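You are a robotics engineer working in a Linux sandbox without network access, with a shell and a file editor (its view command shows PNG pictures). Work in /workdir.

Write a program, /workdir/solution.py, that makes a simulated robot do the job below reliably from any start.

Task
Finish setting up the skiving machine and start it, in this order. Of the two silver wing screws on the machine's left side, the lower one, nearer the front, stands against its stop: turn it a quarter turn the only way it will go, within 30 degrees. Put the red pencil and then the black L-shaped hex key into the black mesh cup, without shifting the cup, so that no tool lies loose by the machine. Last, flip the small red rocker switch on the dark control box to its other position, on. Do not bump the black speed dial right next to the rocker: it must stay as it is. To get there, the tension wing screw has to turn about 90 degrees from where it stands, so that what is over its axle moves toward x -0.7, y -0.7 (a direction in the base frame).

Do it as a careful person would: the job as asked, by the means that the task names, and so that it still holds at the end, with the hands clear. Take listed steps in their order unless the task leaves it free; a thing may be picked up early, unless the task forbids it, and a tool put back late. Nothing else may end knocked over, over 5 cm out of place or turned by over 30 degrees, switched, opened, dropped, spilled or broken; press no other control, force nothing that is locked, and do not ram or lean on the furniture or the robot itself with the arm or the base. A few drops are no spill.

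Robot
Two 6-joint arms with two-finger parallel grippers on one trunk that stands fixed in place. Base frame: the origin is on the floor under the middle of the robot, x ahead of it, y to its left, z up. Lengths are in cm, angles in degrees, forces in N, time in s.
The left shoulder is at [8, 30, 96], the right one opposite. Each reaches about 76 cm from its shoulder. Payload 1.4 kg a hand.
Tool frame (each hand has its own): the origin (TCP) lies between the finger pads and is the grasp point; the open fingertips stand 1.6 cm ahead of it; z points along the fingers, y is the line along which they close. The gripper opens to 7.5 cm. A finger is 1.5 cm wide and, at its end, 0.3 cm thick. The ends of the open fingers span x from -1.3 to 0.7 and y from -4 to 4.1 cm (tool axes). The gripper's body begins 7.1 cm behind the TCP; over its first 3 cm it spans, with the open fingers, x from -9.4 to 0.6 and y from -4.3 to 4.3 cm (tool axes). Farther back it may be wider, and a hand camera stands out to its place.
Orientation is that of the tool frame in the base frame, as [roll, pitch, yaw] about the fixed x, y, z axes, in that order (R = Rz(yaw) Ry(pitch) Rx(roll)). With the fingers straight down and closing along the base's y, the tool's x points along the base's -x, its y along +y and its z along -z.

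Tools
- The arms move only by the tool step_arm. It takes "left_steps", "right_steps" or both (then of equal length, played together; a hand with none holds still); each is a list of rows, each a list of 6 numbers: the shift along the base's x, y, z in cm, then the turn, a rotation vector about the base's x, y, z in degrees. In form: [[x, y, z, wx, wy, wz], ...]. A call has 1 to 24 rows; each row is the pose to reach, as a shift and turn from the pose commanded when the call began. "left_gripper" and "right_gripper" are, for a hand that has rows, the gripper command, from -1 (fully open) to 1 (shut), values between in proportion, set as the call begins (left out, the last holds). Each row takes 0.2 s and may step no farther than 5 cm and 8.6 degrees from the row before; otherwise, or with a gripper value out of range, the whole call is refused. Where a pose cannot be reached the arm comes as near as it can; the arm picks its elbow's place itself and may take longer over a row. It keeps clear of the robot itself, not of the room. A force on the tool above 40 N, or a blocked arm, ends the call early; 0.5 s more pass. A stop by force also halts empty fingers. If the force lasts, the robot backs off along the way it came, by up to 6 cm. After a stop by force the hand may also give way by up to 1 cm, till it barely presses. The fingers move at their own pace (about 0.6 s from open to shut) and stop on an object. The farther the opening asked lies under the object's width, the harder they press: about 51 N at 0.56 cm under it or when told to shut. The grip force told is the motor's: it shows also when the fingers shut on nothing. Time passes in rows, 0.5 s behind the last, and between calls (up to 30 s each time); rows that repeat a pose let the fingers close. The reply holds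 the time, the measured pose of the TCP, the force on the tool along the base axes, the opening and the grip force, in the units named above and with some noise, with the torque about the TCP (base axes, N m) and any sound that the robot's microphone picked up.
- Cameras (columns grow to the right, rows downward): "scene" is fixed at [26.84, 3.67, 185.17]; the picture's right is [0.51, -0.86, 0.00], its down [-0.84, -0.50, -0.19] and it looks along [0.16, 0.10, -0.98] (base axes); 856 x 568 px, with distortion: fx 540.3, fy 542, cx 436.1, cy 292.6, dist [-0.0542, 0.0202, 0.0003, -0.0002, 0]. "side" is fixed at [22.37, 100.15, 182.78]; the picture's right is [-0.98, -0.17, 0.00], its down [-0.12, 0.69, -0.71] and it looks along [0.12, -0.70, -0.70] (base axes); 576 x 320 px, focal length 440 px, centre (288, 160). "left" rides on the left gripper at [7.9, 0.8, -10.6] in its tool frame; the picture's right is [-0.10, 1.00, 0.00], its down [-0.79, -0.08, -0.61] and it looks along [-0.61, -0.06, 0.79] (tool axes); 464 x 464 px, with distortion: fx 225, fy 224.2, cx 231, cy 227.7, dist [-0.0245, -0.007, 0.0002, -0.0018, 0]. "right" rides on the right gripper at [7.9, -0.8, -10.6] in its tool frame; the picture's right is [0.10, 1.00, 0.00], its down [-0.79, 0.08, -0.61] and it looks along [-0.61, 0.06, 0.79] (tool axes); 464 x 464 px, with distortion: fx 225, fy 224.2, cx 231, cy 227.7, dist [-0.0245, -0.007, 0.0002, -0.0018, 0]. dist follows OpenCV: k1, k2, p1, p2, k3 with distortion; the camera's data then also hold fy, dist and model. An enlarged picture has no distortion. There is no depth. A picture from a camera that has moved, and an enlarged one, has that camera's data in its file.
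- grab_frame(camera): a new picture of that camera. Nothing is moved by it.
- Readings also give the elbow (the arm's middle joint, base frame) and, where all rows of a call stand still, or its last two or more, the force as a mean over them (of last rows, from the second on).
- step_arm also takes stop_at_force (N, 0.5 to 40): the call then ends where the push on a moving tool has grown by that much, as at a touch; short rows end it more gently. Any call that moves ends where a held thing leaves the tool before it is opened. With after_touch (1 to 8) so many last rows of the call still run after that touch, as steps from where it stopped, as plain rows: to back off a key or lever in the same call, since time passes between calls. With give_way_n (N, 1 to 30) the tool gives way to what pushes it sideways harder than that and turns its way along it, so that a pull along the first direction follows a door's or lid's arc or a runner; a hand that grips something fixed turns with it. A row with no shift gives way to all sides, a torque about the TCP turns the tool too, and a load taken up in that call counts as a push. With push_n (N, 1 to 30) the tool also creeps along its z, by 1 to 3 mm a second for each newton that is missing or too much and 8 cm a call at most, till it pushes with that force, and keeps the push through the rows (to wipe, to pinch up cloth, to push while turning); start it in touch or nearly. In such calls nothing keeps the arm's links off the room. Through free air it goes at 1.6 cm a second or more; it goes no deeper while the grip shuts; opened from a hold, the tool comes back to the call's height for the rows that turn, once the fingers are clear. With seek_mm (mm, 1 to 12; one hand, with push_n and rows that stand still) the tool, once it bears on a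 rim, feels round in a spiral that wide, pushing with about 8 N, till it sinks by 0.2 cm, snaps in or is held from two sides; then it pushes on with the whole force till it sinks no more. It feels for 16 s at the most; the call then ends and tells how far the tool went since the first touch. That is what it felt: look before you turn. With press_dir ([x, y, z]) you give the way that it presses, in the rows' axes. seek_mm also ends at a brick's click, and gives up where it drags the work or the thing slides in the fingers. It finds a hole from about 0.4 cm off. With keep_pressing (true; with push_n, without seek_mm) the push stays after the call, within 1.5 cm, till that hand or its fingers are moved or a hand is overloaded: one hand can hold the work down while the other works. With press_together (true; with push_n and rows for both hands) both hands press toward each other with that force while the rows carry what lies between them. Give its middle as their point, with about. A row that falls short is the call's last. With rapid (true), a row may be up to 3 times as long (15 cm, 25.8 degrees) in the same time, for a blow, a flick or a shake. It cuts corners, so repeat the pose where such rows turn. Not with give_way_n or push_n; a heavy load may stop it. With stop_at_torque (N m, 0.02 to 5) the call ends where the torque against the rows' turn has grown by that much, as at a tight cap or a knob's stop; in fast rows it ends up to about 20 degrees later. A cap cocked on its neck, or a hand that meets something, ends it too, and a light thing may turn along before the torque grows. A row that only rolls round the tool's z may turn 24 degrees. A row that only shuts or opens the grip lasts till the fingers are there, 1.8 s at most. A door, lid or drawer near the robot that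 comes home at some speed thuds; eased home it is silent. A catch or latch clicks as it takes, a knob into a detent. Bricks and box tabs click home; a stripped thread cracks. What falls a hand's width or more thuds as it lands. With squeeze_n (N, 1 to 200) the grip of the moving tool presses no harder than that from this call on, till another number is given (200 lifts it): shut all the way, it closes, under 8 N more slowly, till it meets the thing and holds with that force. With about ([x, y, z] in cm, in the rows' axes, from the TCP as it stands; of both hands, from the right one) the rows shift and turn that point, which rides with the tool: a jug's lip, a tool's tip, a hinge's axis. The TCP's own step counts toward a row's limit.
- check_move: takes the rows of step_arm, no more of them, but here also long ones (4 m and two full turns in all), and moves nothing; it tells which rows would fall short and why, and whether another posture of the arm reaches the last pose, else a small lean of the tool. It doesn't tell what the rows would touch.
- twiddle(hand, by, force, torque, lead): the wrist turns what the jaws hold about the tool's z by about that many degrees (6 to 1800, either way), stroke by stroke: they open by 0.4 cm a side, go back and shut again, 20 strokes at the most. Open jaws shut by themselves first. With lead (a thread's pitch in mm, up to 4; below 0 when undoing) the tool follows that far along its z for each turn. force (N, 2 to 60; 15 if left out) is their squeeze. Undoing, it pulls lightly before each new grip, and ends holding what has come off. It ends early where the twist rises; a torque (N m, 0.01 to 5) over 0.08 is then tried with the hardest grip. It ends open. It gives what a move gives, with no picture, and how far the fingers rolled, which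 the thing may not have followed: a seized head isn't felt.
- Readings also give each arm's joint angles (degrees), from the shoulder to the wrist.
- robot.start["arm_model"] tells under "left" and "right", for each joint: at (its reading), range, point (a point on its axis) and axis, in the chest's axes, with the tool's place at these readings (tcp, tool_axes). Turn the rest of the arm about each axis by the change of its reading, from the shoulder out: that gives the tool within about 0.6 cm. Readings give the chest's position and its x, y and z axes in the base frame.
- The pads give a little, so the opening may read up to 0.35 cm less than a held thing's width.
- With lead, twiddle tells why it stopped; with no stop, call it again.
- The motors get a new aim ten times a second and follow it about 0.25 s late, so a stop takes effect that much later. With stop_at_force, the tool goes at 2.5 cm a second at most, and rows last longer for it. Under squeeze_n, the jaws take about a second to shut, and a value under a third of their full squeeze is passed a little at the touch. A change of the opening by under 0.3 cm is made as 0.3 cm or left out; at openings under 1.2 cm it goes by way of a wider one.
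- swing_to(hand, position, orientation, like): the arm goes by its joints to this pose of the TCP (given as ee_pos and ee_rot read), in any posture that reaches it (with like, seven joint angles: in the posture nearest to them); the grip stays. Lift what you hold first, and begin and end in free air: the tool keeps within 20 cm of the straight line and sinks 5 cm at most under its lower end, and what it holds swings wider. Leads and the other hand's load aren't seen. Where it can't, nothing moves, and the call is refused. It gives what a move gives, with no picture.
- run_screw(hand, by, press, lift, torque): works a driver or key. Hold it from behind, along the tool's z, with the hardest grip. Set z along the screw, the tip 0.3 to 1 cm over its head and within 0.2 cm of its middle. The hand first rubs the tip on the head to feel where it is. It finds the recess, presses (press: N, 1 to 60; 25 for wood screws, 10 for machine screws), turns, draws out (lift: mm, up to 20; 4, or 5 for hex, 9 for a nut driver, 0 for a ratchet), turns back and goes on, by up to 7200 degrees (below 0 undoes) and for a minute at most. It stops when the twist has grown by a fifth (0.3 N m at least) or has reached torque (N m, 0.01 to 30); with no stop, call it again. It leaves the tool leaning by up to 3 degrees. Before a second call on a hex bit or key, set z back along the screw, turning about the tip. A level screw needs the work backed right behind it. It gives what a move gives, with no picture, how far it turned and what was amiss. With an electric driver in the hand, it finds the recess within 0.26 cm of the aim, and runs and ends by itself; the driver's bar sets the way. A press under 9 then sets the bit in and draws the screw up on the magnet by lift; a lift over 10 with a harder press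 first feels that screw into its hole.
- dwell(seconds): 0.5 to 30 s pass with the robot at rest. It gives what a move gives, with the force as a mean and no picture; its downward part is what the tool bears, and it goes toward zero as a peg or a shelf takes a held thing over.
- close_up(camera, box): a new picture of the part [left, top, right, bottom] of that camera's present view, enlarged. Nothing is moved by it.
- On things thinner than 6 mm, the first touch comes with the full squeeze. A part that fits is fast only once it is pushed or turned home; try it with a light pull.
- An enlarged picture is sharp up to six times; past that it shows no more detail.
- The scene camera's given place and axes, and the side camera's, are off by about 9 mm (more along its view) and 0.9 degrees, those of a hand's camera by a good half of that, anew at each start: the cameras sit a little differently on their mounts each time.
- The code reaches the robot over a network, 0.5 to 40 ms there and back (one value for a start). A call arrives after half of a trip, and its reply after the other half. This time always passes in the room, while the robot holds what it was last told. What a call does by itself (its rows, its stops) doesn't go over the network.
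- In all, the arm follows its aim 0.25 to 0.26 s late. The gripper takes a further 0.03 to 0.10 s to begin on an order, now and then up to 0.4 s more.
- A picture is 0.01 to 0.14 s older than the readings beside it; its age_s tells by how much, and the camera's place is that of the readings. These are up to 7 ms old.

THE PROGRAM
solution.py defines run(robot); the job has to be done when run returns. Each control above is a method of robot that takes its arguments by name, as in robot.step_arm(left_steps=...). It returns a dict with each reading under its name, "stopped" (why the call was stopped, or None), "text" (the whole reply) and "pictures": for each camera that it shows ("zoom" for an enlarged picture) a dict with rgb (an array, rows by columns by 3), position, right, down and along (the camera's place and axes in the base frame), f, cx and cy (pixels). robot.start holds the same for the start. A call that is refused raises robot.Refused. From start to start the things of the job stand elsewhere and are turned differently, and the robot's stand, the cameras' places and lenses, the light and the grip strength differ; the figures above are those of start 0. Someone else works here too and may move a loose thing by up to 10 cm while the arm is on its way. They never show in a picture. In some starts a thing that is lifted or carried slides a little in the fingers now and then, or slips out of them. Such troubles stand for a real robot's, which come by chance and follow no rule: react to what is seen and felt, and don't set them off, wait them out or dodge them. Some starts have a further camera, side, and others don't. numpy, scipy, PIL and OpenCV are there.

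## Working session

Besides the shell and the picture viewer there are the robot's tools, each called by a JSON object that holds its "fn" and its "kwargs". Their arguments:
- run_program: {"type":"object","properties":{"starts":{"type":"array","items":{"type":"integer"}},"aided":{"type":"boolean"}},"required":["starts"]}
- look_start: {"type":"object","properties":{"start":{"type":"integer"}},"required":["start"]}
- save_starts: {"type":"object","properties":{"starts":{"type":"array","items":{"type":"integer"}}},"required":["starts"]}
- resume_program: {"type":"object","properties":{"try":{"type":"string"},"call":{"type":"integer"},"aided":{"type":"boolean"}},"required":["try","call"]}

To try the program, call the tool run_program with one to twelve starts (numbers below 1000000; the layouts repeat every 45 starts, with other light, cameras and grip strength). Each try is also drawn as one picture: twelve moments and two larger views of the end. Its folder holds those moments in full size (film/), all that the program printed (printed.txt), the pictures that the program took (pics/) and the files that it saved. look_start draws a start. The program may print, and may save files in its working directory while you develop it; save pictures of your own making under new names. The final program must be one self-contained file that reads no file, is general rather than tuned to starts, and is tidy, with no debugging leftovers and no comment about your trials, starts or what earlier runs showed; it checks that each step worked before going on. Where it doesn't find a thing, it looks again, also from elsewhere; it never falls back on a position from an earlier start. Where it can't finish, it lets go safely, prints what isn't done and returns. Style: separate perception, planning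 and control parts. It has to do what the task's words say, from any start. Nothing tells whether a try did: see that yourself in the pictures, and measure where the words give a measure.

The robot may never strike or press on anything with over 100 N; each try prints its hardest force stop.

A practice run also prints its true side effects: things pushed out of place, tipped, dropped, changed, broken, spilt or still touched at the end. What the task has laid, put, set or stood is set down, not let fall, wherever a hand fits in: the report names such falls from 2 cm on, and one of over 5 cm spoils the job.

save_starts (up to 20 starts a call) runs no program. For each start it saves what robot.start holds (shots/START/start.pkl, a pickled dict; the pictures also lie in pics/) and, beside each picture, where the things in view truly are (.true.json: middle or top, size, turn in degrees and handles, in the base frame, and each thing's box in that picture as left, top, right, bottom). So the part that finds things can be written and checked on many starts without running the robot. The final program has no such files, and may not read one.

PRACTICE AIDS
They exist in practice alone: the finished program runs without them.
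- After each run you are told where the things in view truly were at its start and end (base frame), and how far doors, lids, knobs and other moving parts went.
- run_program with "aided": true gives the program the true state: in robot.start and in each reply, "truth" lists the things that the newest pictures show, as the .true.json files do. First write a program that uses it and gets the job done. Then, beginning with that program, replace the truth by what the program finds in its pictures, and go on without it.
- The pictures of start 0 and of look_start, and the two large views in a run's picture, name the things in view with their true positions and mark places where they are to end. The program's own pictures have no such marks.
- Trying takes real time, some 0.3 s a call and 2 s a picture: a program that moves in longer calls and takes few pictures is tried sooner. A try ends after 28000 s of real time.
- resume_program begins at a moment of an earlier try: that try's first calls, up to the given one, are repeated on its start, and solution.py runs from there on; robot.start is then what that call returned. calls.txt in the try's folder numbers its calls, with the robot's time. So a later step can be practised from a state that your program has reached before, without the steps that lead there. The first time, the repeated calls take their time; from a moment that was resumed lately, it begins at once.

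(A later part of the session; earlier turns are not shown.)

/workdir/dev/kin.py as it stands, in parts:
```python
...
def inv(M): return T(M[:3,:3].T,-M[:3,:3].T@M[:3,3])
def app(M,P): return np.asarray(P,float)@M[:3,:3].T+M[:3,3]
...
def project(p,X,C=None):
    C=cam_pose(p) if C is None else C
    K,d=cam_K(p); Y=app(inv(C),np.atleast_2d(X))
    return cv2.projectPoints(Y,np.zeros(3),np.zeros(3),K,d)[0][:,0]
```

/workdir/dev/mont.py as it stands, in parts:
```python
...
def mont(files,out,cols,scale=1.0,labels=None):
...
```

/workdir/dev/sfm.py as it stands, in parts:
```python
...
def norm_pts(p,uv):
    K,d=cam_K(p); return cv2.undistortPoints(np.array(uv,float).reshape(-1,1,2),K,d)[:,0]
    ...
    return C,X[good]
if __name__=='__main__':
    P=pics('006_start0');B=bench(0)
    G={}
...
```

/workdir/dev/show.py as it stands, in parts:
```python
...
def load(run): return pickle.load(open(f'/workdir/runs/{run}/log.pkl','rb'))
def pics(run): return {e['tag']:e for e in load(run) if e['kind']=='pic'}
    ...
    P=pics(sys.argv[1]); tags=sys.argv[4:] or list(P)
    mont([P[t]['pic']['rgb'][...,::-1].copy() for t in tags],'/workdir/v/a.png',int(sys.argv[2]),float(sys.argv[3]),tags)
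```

```bash
cd /workdir/dev; cat > lines3d.py <<'E'
from sfm import *
def segs(p,minlen=12):
    g=cv2.cvtColor(p['rgb'],cv2.COLOR_RGB2GRAY).astype(np.float32); g=cv2.GaussianBlur(g,(0,0),.8)
    g=np.uint8(np.clip((np.log(g+12)-np.log(12))/np.log(267/12)*330-60,0,255))
    L=cv2.createLineSegmentDetector(cv2.LSD_REFINE_STD,.8,.6,1.2).detect(g)[0][:,0]+.125
    L=L[np.hypot(L[:,0]-L[:,2],L[:,1]-L[:,3])>minlen]
    return norm_pts(p,L.reshape(-1,2)).reshape(-1,2,2)
def prep(p,C):
    s=segs(p); d=np.concatenate([s,np.ones((len(s),2,1))],2)@C[:3,:3].T; d/=np.linalg.norm(d,axis=2,keepdims=True)
    n=np.cross(d[:,0],d[:,1]); n/=np.linalg.norm(n,axis=1,keepdims=True)
    return dict(d=d,n=n,c=C[:3,3],f=p['f'],C=C)
def support(V,A,B,tol):
    out=[]
    u=(B-A)/np.linalg.norm(B-A)
    for j,v in enumerate(V):
        a=A-v['c'];b=B-v['c'];n=np.cross(a,b);n/=np.linalg.norm(n);r=np.linalg.norm((a+b)/2)
        e=np.abs(v['d']@n).max(1)*r
        for k in np.where((e<tol+1.0*r/v['f'])&(np.abs(v['n']@n)>.997))[0]:
            ts=[np.linalg.lstsq(np.c_[u,-d],-a,rcond=None)[0] for d in v['d'][k]]
            if min(ts[0][1],ts[1][1])<3: continue
            t0,t1=sorted((ts[0][0],ts[1][0]));Ln=np.linalg.norm(B-A)
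            if min(t1,Ln)-max(t0,0)>.4*min(Ln,t1-t0): out.append((j,k,t0,t1,np.sign(v['n'][k]@n)))
    return out
def refine(V,A,B,S):
    N=np.array([V[j]['n'][k] for j,k,*_ in S]);c=np.array([V[j]['c'] for j,*_ in S]);u=(B-A)/np.linalg.norm(B-A)
    w=np.array([min(V[j]['f']/np.linalg.norm(A-V[j]['c']),30) for j,*_ in S])/20
    t=np.array([s[2:4] for s in S])/np.linalg.norm(B-A);x=np.r_[A,B]
    for it in range(4):
        M=np.vstack([np.c_[N*(1-t[:,i:i+1]),N*t[:,i:i+1]] for i in(0,1)]);b=np.tile((N*c).sum(1),2);W=np.tile(w,2)
        W=W/np.sqrt(1+((M@x-b)*W/.04)**2)
        R=np.array([np.r_[u,0,0,0],np.r_[0,0,0,u]])
        x=np.linalg.lstsq(np.vstack([M*W[:,None],R*10,np.eye(6)*.02]),np.r_[b*W,R@x*10,x*.02],rcond=None)[0]
    return x[:3],x[3:],np.linalg.svd(N*w[:,None])[1][1]
def build(views,lo,hi,minsup=5):
    V=[prep(p,C) for p,C in views]; H=[]
    for i,v in enumerate(V):
        for k,(d,n) in enumerate(zip(v['d'],v['n'])):
            hy=[]
            for j,w in enumerate(V):
                if np.linalg.norm(w['c']-v['c'])<2: continue
                t=(w['n']@(w['c']-v['c']))[:,None]/(w['n']@d.T+1e-12)
                P=v['c']+t[:,:,None]*d
                ok=(t>5).all(1)&(P>lo).all((1,2))&(P<hi).all((1,2))&(np.abs(w['n']@n)<.99)
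                if not ok.any(): continue
                e=P[ok]-w['c'];e/=np.linalg.norm(e,axis=2,keepdims=True);D=w['d'][ok];ax=D[:,1]-D[:,0];ln=(ax*ax).sum(1)
                s=np.sort(np.einsum('nij,nj->ni',e-D[:,:1],ax)/ln[:,None],1)
                good=((np.minimum(s[:,1],1)-np.maximum(s[:,0],0))>.45*np.maximum(1,s[:,1]-s[:,0]))&((e[:,0]*D[:,0]).sum(1)>0)
                hy+=[(j,*x) for x in t[ok][good]]
            if len(hy)<minsup-1: continue
            hy=np.array(hy);near=np.abs(hy[:,None,1:]-hy[None,:,1:]).max(2)<.012*hy[:,1:2]
            sc=[len({tuple(V[int(j)]['c']) for j in hy[m,0]}) for m in near];b=int(np.argmax(sc))
            if sc[b]>=minsup-2: t=np.median(hy[near[b],1:],0);H.append((sc[b],i,k,v['c']+t[0]*d[0],v['c']+t[1]*d[1]))
    H.sort(key=lambda h:-h[0]*np.linalg.norm(h[3]-h[4])**.5);used=set();out=[]
    for sc,i,k,A,B in H:
        if (i,k) in used: continue
        for tol in(.08,.04,.03):
            S=[s for s in support(V,A,B,tol) if s[:2] not in used]
            if len(S)<3: break
            A,B,cond=refine(V,A,B,S);u=(B-A)/np.linalg.norm(B-A)
            A,B=A+u*np.percentile([s[2] for s in S],35),A+u*np.percentile([s[3] for s in S],65)
        nv=len({tuple(V[s[0]]['c']) for s in S})
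        if nv<minsup or cond<.25: continue
        used|={s[:2] for s in S};out.append(dict(A=A,B=B,nv=nv,pol=np.mean([s[4] for s in S]),views=sorted({s[0] for s in S})))
    return out
def draw(p,C,L,scale=2,label=True,gain=1.4):
    im=cv2.resize((255*(p['rgb'][...,::-1]/255.)**(1/gain)).astype(np.uint8),None,fx=scale,fy=scale,interpolation=cv2.INTER_CUBIC)
    for i,l in L:
        Y=app(inv(C),[l['A'],l['B']])
        if (Y[:,2]<2).any() or np.abs(Y[:,:2]/Y[:,2:]).max()>1.6: continue
        uv=(project(p,[l['A'],l['B']],C)+.5)*scale-.5
        cv2.line(im,*[tuple(np.int32(x*16)) for x in uv],(0,255,0),1,cv2.LINE_AA,4)
        if label: cv2.putText(im,str(i),tuple(np.int32(uv.mean(0))),0,.36,(0,0,255),1)
    return im
if __name__=='__main__':
    S=pickle.load(open('sfm2.pkl','rb'));C=S['C'];P=pics('006_start0')
    tags=[t for t in P if t[-1]!='f']
    L=build([(P[t]['pic'],C[t]) for t in tags],(-30,-60,77.5),(25,10,112))
    for l in L: l['views']=[tags[i] for i in l['views']]
    pickle.dump(L,open('lines0.pkl','wb'));print(len(L))
    mont([draw(P[t]['pic'],C[t],[(i,l) for i,l in enumerate(L) if t in l['views']],1.9,False) for t in('w6','w15','w18','m0')],'/workdir/v/a.png',2)
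E
time python3 lines3d.py
```

```text
722
real	3m15.578s
user	3m15.452s
sys	0m0.356s
```

View /workdir/v/a.png

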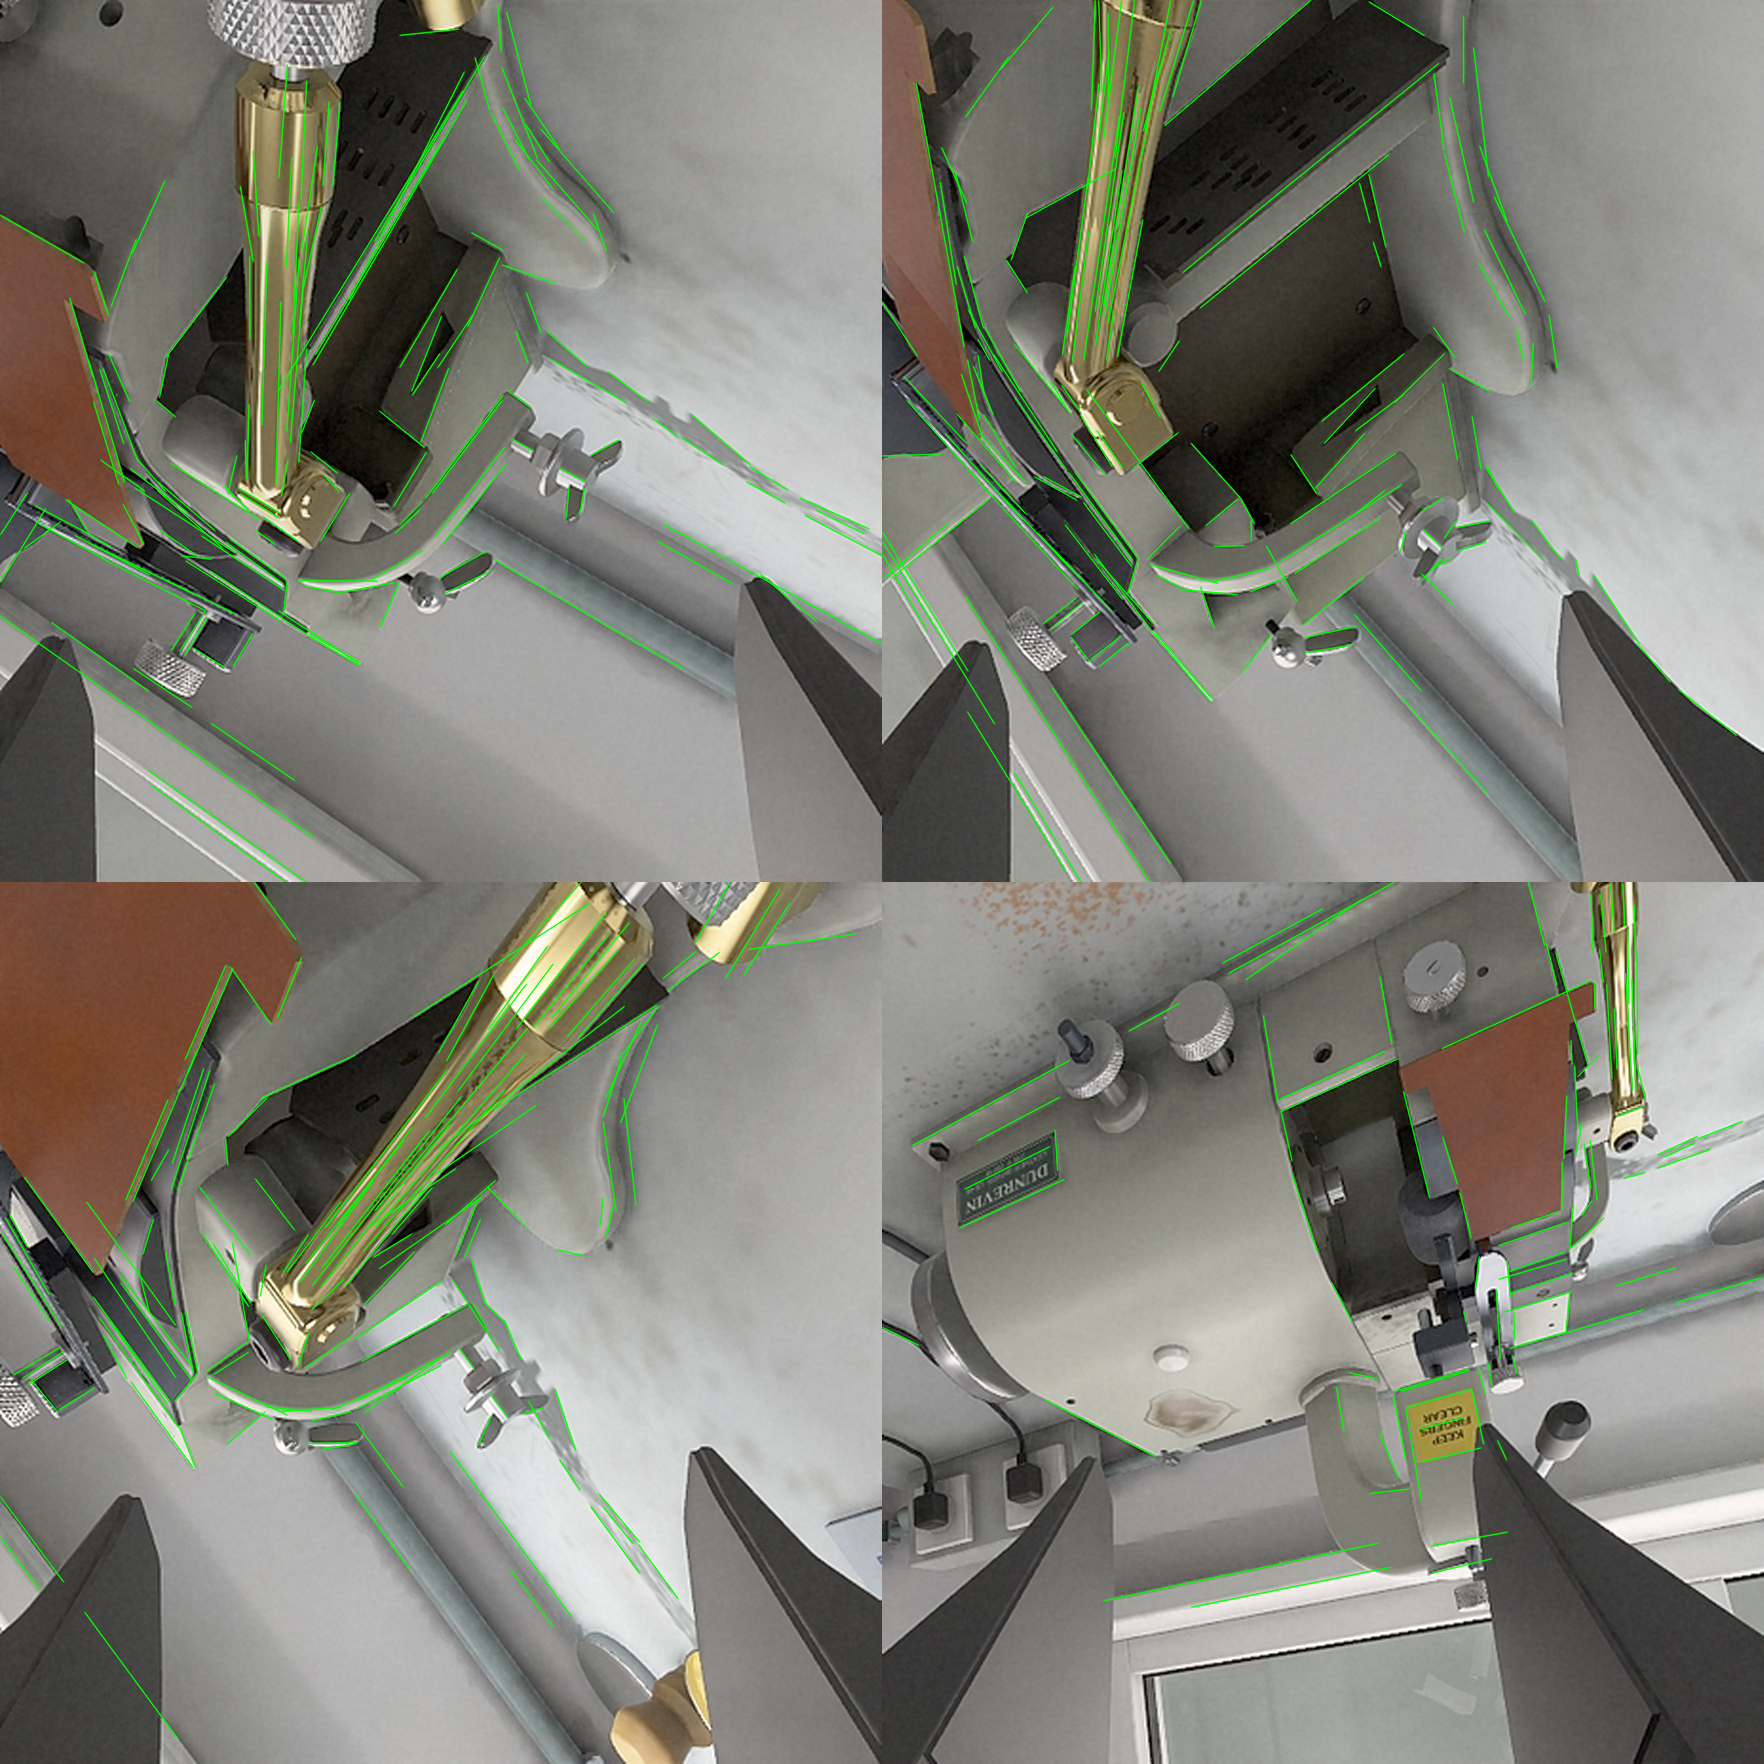

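```bash
cd /workdir; ls dev runs; cat dev/kin.py; cat dev/base.py
```

```text
dev:
base.py
coll.py
coll2.py
e1.py
e2.py
e3.py
fine.py
kin.py
lines0.pkl
lines3d.py
mont.py
sfm.py
sfm0.pkl
sfm1.pkl
sfm2.pkl
show.py
summ.py
t1.py
util.py

runs:
003_start0
003_start1
003_start8
004_start4
005_start4
006_start0
007_start4
import numpy as np, cv2
from scipy.spatial.transform import Rotation as Rot
RAD=np.pi/180
def rx(a):
    c,s=np.cos(a*RAD),np.sin(a*RAD); return np.array([[1,0,0],[0,c,-s],[0,s,c]])
def ry(a):
    c,s=np.cos(a*RAD),np.sin(a*RAD); return np.array([[c,0,s],[0,1,0],[-s,0,c]])
def rz(a):
    c,s=np.cos(a*RAD),np.sin(a*RAD); return np.array([[c,-s,0],[s,c,0],[0,0,1]])
def T(R=np.eye(3),p=(0,0,0)):
    M=np.eye(4);M[:3,:3]=R;M[:3,3]=p;return M
def inv(M): return T(M[:3,:3].T,-M[:3,:3].T@M[:3,3])
def app(M,P): return np.asarray(P,float)@M[:3,:3].T+M[:3,3]
def rv(R): return Rot.from_matrix(R).as_rotvec(degrees=True)
def vr(v): return Rot.from_rotvec(v,degrees=True).as_matrix()
def tool_R(az,pitch,roll):
    "fingers point along azimuth az, pitch below level; roll 0 has the camera underneath"
    return rz(az)@ry(90+pitch)@rz(roll)
L1,L2,OFF,L3,L4,CR=26.4,25.22,13.76,7.4,16.63,4.4
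LIM=np.array([[-148,173],[-88,118],[2,175],[-88,88],[2,178],[-118,118]],float)
def frames(hand,q):
    s=1 if hand=='left' else -1
    F0=T(rz(-s*q[0]),(6,30*s,96))
    F1=F0@T(ry(q[1]),(2,0,0))
    F2=F1@T(ry(q[2]),(0,0,L1))
    F3=F2@T(ry(q[3]),(-L2*np.sin(OFF*RAD),0,L2*np.cos(OFF*RAD)))
    F4=F3@T(rx(-s*(q[4]-90)),(0,0,L3))
    F5=F4@T(rz(-s*q[5]))@T(p=(CR,0,L4))
    return [F0,F1,F2,F3,F4,F5]
def fk(hand,q): return frames(hand,q)[-1]
def ik(hand,M,margin=0):
    s=1 if hand=='left' else -1
    W=app(M,(-CR,0,-L4))-(6,30*s,96)
    yaw=np.degrees(np.arctan2(W[1],W[0]))
    R=rz(-yaw)@M[:3,:3]; z=R[:,2]
    lat=np.degrees(np.arcsin(np.clip(z[1],-1,1)))
    tot=np.degrees(np.arctan2(z[0],z[2]))%360
    Q=(ry(tot)@rx(-lat)).T@R
    roll=np.degrees(np.arctan2(Q[1,0],Q[0,0]))
    a=np.hypot(W[0],W[1])-2-L3*np.sin(tot*RAD); b=W[2]-L3*np.cos(tot*RAD)
    c=(a*a+b*b-L1*L1-L2*L2)/(2*L1*L2)
    if abs(c)>1: return None
    e=np.degrees(np.arccos(c))
    q1=np.degrees(np.arctan2(a,b)-np.arctan2(L2*np.sin(e*RAD),L1+L2*np.cos(e*RAD)))
    q=np.array([-s*yaw,q1,e+OFF,tot-q1-e-OFF,90+s*lat,-s*roll])
    if np.any(q<LIM[:,0]+margin) or np.any(q>LIM[:,1]-margin): return None
    return q
def pose_of(r,hand): return T(Rot.from_euler('xyz',r[hand+'_ee_rot'],degrees=True).as_matrix(),r[hand+'_ee_pos'])
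def joints_of(r,hand): return np.array(r[hand+'_joint angles'])[[0,1,3,4,5,6]]
def cam_pose(p): return T(np.c_[p['right'],p['down'],p['along']],p['position'])
def cam_K(p): return np.array([[p['f'],0,p['cx']],[0,p.get('fy',p['f']),p['cy']],[0,0,1.]]),np.array(p.get('dist',np.zeros(5)),float)
def project(p,X,C=None):
    C=cam_pose(p) if C is None else C
    K,d=cam_K(p); Y=app(inv(C),np.atleast_2d(X))
    return cv2.projectPoints(Y,np.zeros(3),np.zeros(3),K,d)[0][:,0]
import pickle
LOG=[]
class Arm:
    def __init__(s,robot,hand):
        s.robot=robot;s.hand=hand;s.r=robot.start;s.cmd=pose_of(s.r,hand)
    @property
    def pose(s): return pose_of(s.r,s.hand)
    @property
    def q(s): return joints_of(s.r,s.hand)
    def play(s,poses,grip=None,**kw):
        for i in range(0,len(poses),24):
            ch=poses[i:i+24]
            rows=[[float(v) for v in (*(M[:3,3]-s.cmd[:3,3]),*rv(M[:3,:3]@s.cmd[:3,:3].T))] for M in ch]
            a={s.hand+'_steps':rows,**kw}
            if grip is not None: a[s.hand+'_gripper']=grip
            s.r=s.robot.step_arm(**a); s.cmd=ch[-1]
            LOG.append(dict(kind='move',hand=s.hand,cmd=s.cmd,kw=kw,r={k:v for k,v in s.r.items() if k not in('pictures','truth')},pics=list(s.r.get('pictures',{}))))
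            if s.r['stopped']: print('STOP',s.r['stopped']); break
        return s.r
    def joint_to(s,M,step=3,**kw):
        a,b=ik(s.hand,s.cmd),ik(s.hand,M)
        assert a is not None and b is not None,(a,b)
        n=1
        while True:
            P=[fk(s.hand,a+(b-a)*k/n) for k in range(n+1)]
            if all(np.linalg.norm(x[:3,3]-y[:3,3])<step and np.linalg.norm(rv(x[:3,:3]@y[:3,:3].T))<step*2.2 for x,y in zip(P,P[1:])): break
            n+=1
        return s.play(P[1:]+[M],**kw)
    def line_to(s,M,step=2,**kw):
        d=M[:3,3]-s.cmd[:3,3];w=rv(M[:3,:3]@s.cmd[:3,:3].T)
        n=int(max(np.linalg.norm(d)/step,np.linalg.norm(w)/(step*2.5)))+1
        return s.play([T(vr(w*k/n)@s.cmd[:3,:3],s.cmd[:3,3]+d*k/n) for k in range(1,n+1)],**kw)
    def grip(s,g,**kw): return s.play([s.cmd]*4,grip=g,**kw)
def keep(r,tag,arm=None):
    p=list(r['pictures'].values())[0]
    LOG.append(dict(kind='pic',tag=tag,cam=list(r['pictures'])[0],pic=p,truth=r.get('truth'),r={k:v for k,v in (arm.r if arm else r).items() if k not in('pictures','truth')}))
    return p
def zoom_at(robot,cam,p,X,rad,tag,arm=None):
    u,v=project(p,X)[0]; z=(np.array(X)-p['position'])@p['along']; H,W=p['rgb'].shape[:2]
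    h=min(rad*p['f']/z,H/2-1); w=min(h*W/H,W/2-1)
    u=np.clip(u,w,W-w); v=np.clip(v,h,H-h)
    return keep(robot.close_up(camera=cam,box=[int(u-w),int(v-h),int(u+w),int(v+h)]),tag,arm)
def run(robot):
    try: main(robot)
    finally: pickle.dump(LOG,open('log.pkl','wb'))
```

```bash
cd /workdir; cat dev/coll.py dev/coll2.py dev/fine.py dev/util.py dev/show.py
```

```text
def balls(hand,q,w=7.5):
    F=frames(hand,q); s=1 if hand=='left' else -1; h=w/2
    tool=[(-.3,y*(h+.2),.9,.7) for y in(1,-1)]+[(-1,y*(h+.3),-1,1.4) for y in(1,-1)]+[(x,y*(h+.6),-3.6,1.7) for y in(1,-1) for x in(-.8,-3)]
    tool+=[(x,y*(h+.9),-6,1.5) for y in(1,-1) for x in(-.5,-3,-5.5,-8.2)]+[(x,y,-8.3,1.8) for y in(-3,0,3) for x in(-.8,-4.4,-8)]
    tool+=[(-4.4,0,z,3.3) for z in(-11,-14,-17)]+[(8.7,.9*s,-11.7,2.2),(2,.3*s,-12,1),(5,.6*s,-12,1),(-8.5,0,-10.5,2)]
    tool=np.array(tool); P=[np.c_[app(F[5],tool[:,:3]),tool[:,3]]]
    P.append(np.c_[app(F[3],[(0,0,0),(-4,0,L3),(-7.5,0,L3),(-4,0,3)]),[4,3.8,3.8,3.5]])
    P.append(np.c_[app(F[2],[(-6,0,z) for z in(3,8,13,18,22)]),[4]*5])
    return np.vstack(P)
BOXES=np.array([[-59.5,25,-88,72,0,78.4],[-17,24,-46,-4,78,92.5],[-17,10,-4,-1,78,90],[-10,14,-24,-6,78,108],[-27,-16,-58,-44,78,85],
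 [-1,16,8,52,78,84],[8,16,8,36,78,90],[6,20,38,54,78,106],[-20,12,54,80,78,110],[22,60,-100,100,78,200],[-32,0,-90,-60,78,97]],float)
def clearance(hand,q,B,extra=(),w=7.5,boxes=None):
    b=balls(hand,q,w); P=app(inv(B),b[:,:3]); X=BOXES if boxes is None else boxes
    if len(extra): X=np.vstack([X,extra])
    d=np.maximum(np.maximum(X[None,:,0::2]-P[:,None],P[:,None]-X[None,:,1::2]),0)
    c=(np.linalg.norm(d,axis=2)-b[:,3:]).min()
    d=np.maximum(np.maximum(np.array([-12,-42,0])-b[:,:3],b[:,:3]-np.array([15,42,90])),0)
    return min(c,(np.linalg.norm(d,axis=1)-b[:,3]).min())
def bench_truth(tr):
    w=[t for t in tr if t['name']=='tension wing screw'][0]
    a=w['axis']; yaw=np.degrees(np.arctan2(a[1],a[0]))+90
    return T(rz(round(yaw)),(w['pivot'][0],w['pivot'][1],0))
def safe_move(A,M,B,extra=(),margin=1.5,rng=np.random.default_rng(0),**kw):
    a,b=ik(A.hand,A.cmd),ik(A.hand,M)
    def ok(a,b): return all(clearance(A.hand,a+(b-a)*t,B,extra)>min(margin,clearance(A.hand,a,B,extra)-.1) for t in np.linspace(0,1,25))
    if ok(a,b): return A.joint_to(M,**kw)
    for i in range(400):
        m=np.clip((a+b)/2+rng.normal(0,5+i/15,6),LIM[:,0]+3,LIM[:,1]-3); m[2]=max(m[2],20)
        if clearance(A.hand,m,B,extra)>margin and ok(a,m) and ok(m,b):
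            A.joint_to(fk(A.hand,m),**kw); return A.joint_to(M,**kw)
    print('no path'); return None
def view_pose(X,D,az,pitch,roll,s=1,ang=20):
    R=tool_R(az,pitch,roll); d=R@np.array([-np.sin(ang*RAD),0,np.cos(ang*RAD)])
    return T(R,np.array(X)-D*d-R@np.array([7.9,.8*s,-10.6]))
BOXES=np.array([[-59.5,25,-88,72,0,78.4],[-14,24,-46,-4.3,78,88.5],[-9,24,-46,-4.3,78,91.5],[-17.5,-13,-30,-7,78,85.5],[-9.3,-6,-4.4,-1.2,87,89.5],[-12,-8.5,-3.2,-1.3,84.5,88.5],[-16.5,-12,-4.2,-1.1,78,85.5],
 [-1,1,-4.4,-1.25,82.3,90],[4.5,7.5,-4.4,-1.5,85,89],[-16,3,-5,.5,78,79],[-7.5,12,-24,-10,88,108],[-14,-3,-11,-6.5,101.5,106],[-27,-17,-57,-44,78,85],
 [-1,9,8.5,52,78,82.5],[8,16,8,36,78,90],[6,20,38,54,78,106],[-20,12,54,80,78,110],[22,60,-100,100,78,200],[-32,0,-90,-60,78,97]],float)
from util import *
def boxpts(c,s,R=np.eye(3),n=4):
    g=np.linspace(-.5,.5,n);P=np.array([(a,b,d) for a in g for b in g for d in g if max(abs(a),abs(b),abs(d))>.49]);return (P*s)@R.T+c
def grip_pts(w):
    P=[];N=[]
    for z,xm,t in ((1.6,-.5,.3),(.5,-1.5,.45),(-1.2,-3.1,.7),(-3.5,-5.5,1.5),(-5.3,-9.5,2.2),(-7,-9.5,2.4)):
        for x in np.linspace(.65,xm,6):
            for s in(1,-1):
                for y in(w/2,w/2+t): P.append((x,s*y,z));N.append('tip' if z>0 else 'finger')
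    b=boxpts((-4.4,0,-7.75),(10,8.6,1.3),n=7);P+=list(b);N+=['body']*len(b)
    b=boxpts((-8.2,0,-9.5),(2.4,3,2));P+=list(b);N+=['body']*len(b)
    b=boxpts((8.9,.9,-12.1),(2.4,2.4,2.4),rz(5.6)@ry(-37.8));P+=list(b);N+=['cam']*len(b)
    b=boxpts((3,.5,-12.2),(10,1,1),rz(4),n=7);P+=list(b);N+=['stick']*len(b)
    b=[(-4.4+2.9*np.cos(a),2.9*np.sin(a),z) for a in np.arange(0,6.28,.5) for z in(-10,-13,-16,-19)];P+=b;N+=['cyl']*len(b)
    return np.array(P),np.array(N)
BX=np.array([[-60,25,-88,5,0,78],[-33,-2,6.5,57,0,78.5],[-9,24,-46,-4.7,78,91],[-12.7,24,-46,-4.7,78,88.5],[-8.8,-6,-4.7,-1.7,87.2,89.3],[-.5,.8,-4.7,-1.6,82.4,90],[-16,3,-5,0,78,79],[2,10,10,18,78,81],[-14.3,-12.5,-11.5,-4.1,87,88.4],[-7.5,12,-24,-10,88,108]])
CP=[((-8.3,-2.5,88.1),(-14.3,-2.7,83.3),.8),((-15,-2.7,82.9),(-15,-2.7,82.8),1.4),((-12.5,-2.7,80.1),(-14.8,-2.7,80.1),1.3)]
def dist(P):
    d=np.maximum(np.maximum(BX[None,:,0::2]-P[:,None],P[:,None]-BX[None,:,1::2]),0);D=[np.linalg.norm(d,axis=2)]
    for a,b,r in CP:
        a=np.array(a);b=np.array(b);t=np.clip((P-a)@(b-a)/((b-a)@(b-a)),0,1);D.append(np.linalg.norm(P-a-t[:,None]*(b-a),axis=1)[:,None]-r)
    return np.hstack(D)
def wing_pose(beta,gam,pe,pad=(-.15,0,.3),y=-.25):
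    R0=tool_R(beta-90,0,-90)
    if R0[1,0]>0: R0=tool_R(beta-90,0,90); 
    R1=R0@rz(gam)
    if R1[2,0]<0: R1=R0@rz(-gam)
    R=ry(pe)@R1
    return T(R,np.array([0,y,83.3])-R@pad)
if __name__=='__main__':
    G,N=grip_pts(3.6)
    for s in (8,22):
      B=bench(s); print('start',s,' pe=',list(range(10,61,5)))
      for gam in (0,10,20,27):
        for beta in (80,72,64,56):
            o=[]
            for pe in range(10,51 if s==8 else 61,5):
                M=wing_pose(beta,gam,pe);q=ik('left',B@M)
                if q is None or q[2]<14: o.append('    -    ');continue
                D=dist(app(M,G));D[N=='tip',5]+=1;i,j=np.unravel_index(D.argmin(),D.shape)
                o.append(f'{D.min():4.1f}{N[i][0]}{j:<2d}{"*" if np.min(np.minimum(q-LIM[:,0],LIM[:,1]-q))<4 or q[2]<25 else " "} ')
            if s==8 or beta in (72,64): print(f'{gam:2d}',beta,''.join(o))
import sys; sys.path.insert(0,'/workdir/dev')
from kin import *; from show import *; from mont import mont
import json,pickle
np.set_printoptions(precision=2,suppress=True,linewidth=200)
def start(s): return pickle.load(open(f'/workdir/shots/{s}/start.pkl','rb'))
def truth(s):
    th={}
    for c in ['scene','left','right','side']:
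        try:
            for t in json.load(open(f'/workdir/shots/{s}/pics/000_{c}.true.json'))['things']: th.setdefault(t['name'],t)
        except FileNotFoundError: pass
    return th
def bench_from(w):
    a=w['axis']; yaw=np.degrees(np.arctan2(a[1],a[0]))+90
    return T(rz(round(yaw)),(w['pivot'][0],w['pivot'][1],0))
def bench(s): return bench_from(truth(s)['tension wing screw'])
def ortho(p,B,z,xr,yr,res,C=None):
    xs=np.arange(xr[1],xr[0],-res); ys=np.arange(yr[1],yr[0],-res)
    X,Y=np.meshgrid(xs,ys,indexing='ij'); P=app(B,np.c_[X.ravel(),Y.ravel(),np.full(X.size,z)])
    uv=project(p,P,C).reshape(*X.shape,2).astype(np.float32)
    return cv2.remap(p['rgb'][...,::-1].copy(),uv[...,0],uv[...,1],cv2.INTER_CUBIC)
def grid(im,xr,yr,res,step=10):
    for x in range(int(np.ceil(xr[0]/step)*step),int(xr[1]),step):
        v=int((xr[1]-x)/res); cv2.line(im,(0,v),(im.shape[1],v),(0,200,255),1); cv2.putText(im,str(x),(2,v-2),0,.5,(0,0,255),2)
    for y in range(int(np.ceil(yr[0]/step)*step),int(yr[1]),step):
        u=int((yr[1]-y)/res); cv2.line(im,(u,0),(u,im.shape[0]),(0,200,255),1); cv2.putText(im,str(y),(u+2,14),0,.5,(0,0,255),2)
    return im
def plane_view(p,C,O,U,V,ur,vr_,res,step=1,gain=1.0,lines=True):
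    "picture on the plane O+uU+vV; u to the right, v up"
    us=np.arange(ur[0],ur[1],res)+res/2; vs=np.arange(vr_[1],vr_[0],-res)-res/2
    A,Bv=np.meshgrid(us,vs); P=np.array(O)+A.reshape(-1,1)*np.array(U,float)+Bv.reshape(-1,1)*np.array(V,float)
    uv=project(p,P,C).reshape(*A.shape,2).astype(np.float32)
    im=cv2.remap(p['rgb'][...,::-1].copy(),uv[...,0],uv[...,1],cv2.INTER_CUBIC)
    im=(255*(im/255.)**(1/gain)).astype(np.uint8)
    o=im.copy()
    for u in np.arange(np.ceil(ur[0]/step)*step,ur[1],step):
        c=int((u-ur[0])/res)
        if lines: cv2.line(o,(c,0),(c,im.shape[0]),(0,220,255),1)
        cv2.putText(im,f'{u:g}',(c+2,im.shape[0]-4),0,.4,(0,0,255),1);cv2.putText(o,f'{u:g}',(c+2,im.shape[0]-4),0,.4,(0,0,255),1)
    for v in np.arange(np.ceil(vr_[0]/step)*step,vr_[1],step):
        r=int((vr_[1]-v)/res)
        if lines: cv2.line(o,(0,r),(im.shape[1],r),(0,220,255),1)
        cv2.putText(im,f'{v:g}',(2,r-2),0,.4,(0,0,255),1);cv2.putText(o,f'{v:g}',(2,r-2),0,.4,(0,0,255),1)
    return cv2.addWeighted(im,.6,o,.4,0)
import sys,pickle; sys.path.insert(0,'/workdir/dev')
from mont import mont
def load(run): return pickle.load(open(f'/workdir/runs/{run}/log.pkl','rb'))
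def pics(run): return {e['tag']:e for e in load(run) if e['kind']=='pic'}
if __name__=='__main__':
    P=pics(sys.argv[1]); tags=sys.argv[4:] or list(P)
    mont([P[t]['pic']['rgb'][...,::-1].copy() for t in tags],'/workdir/v/a.png',int(sys.argv[2]),float(sys.argv[3]),tags)
```

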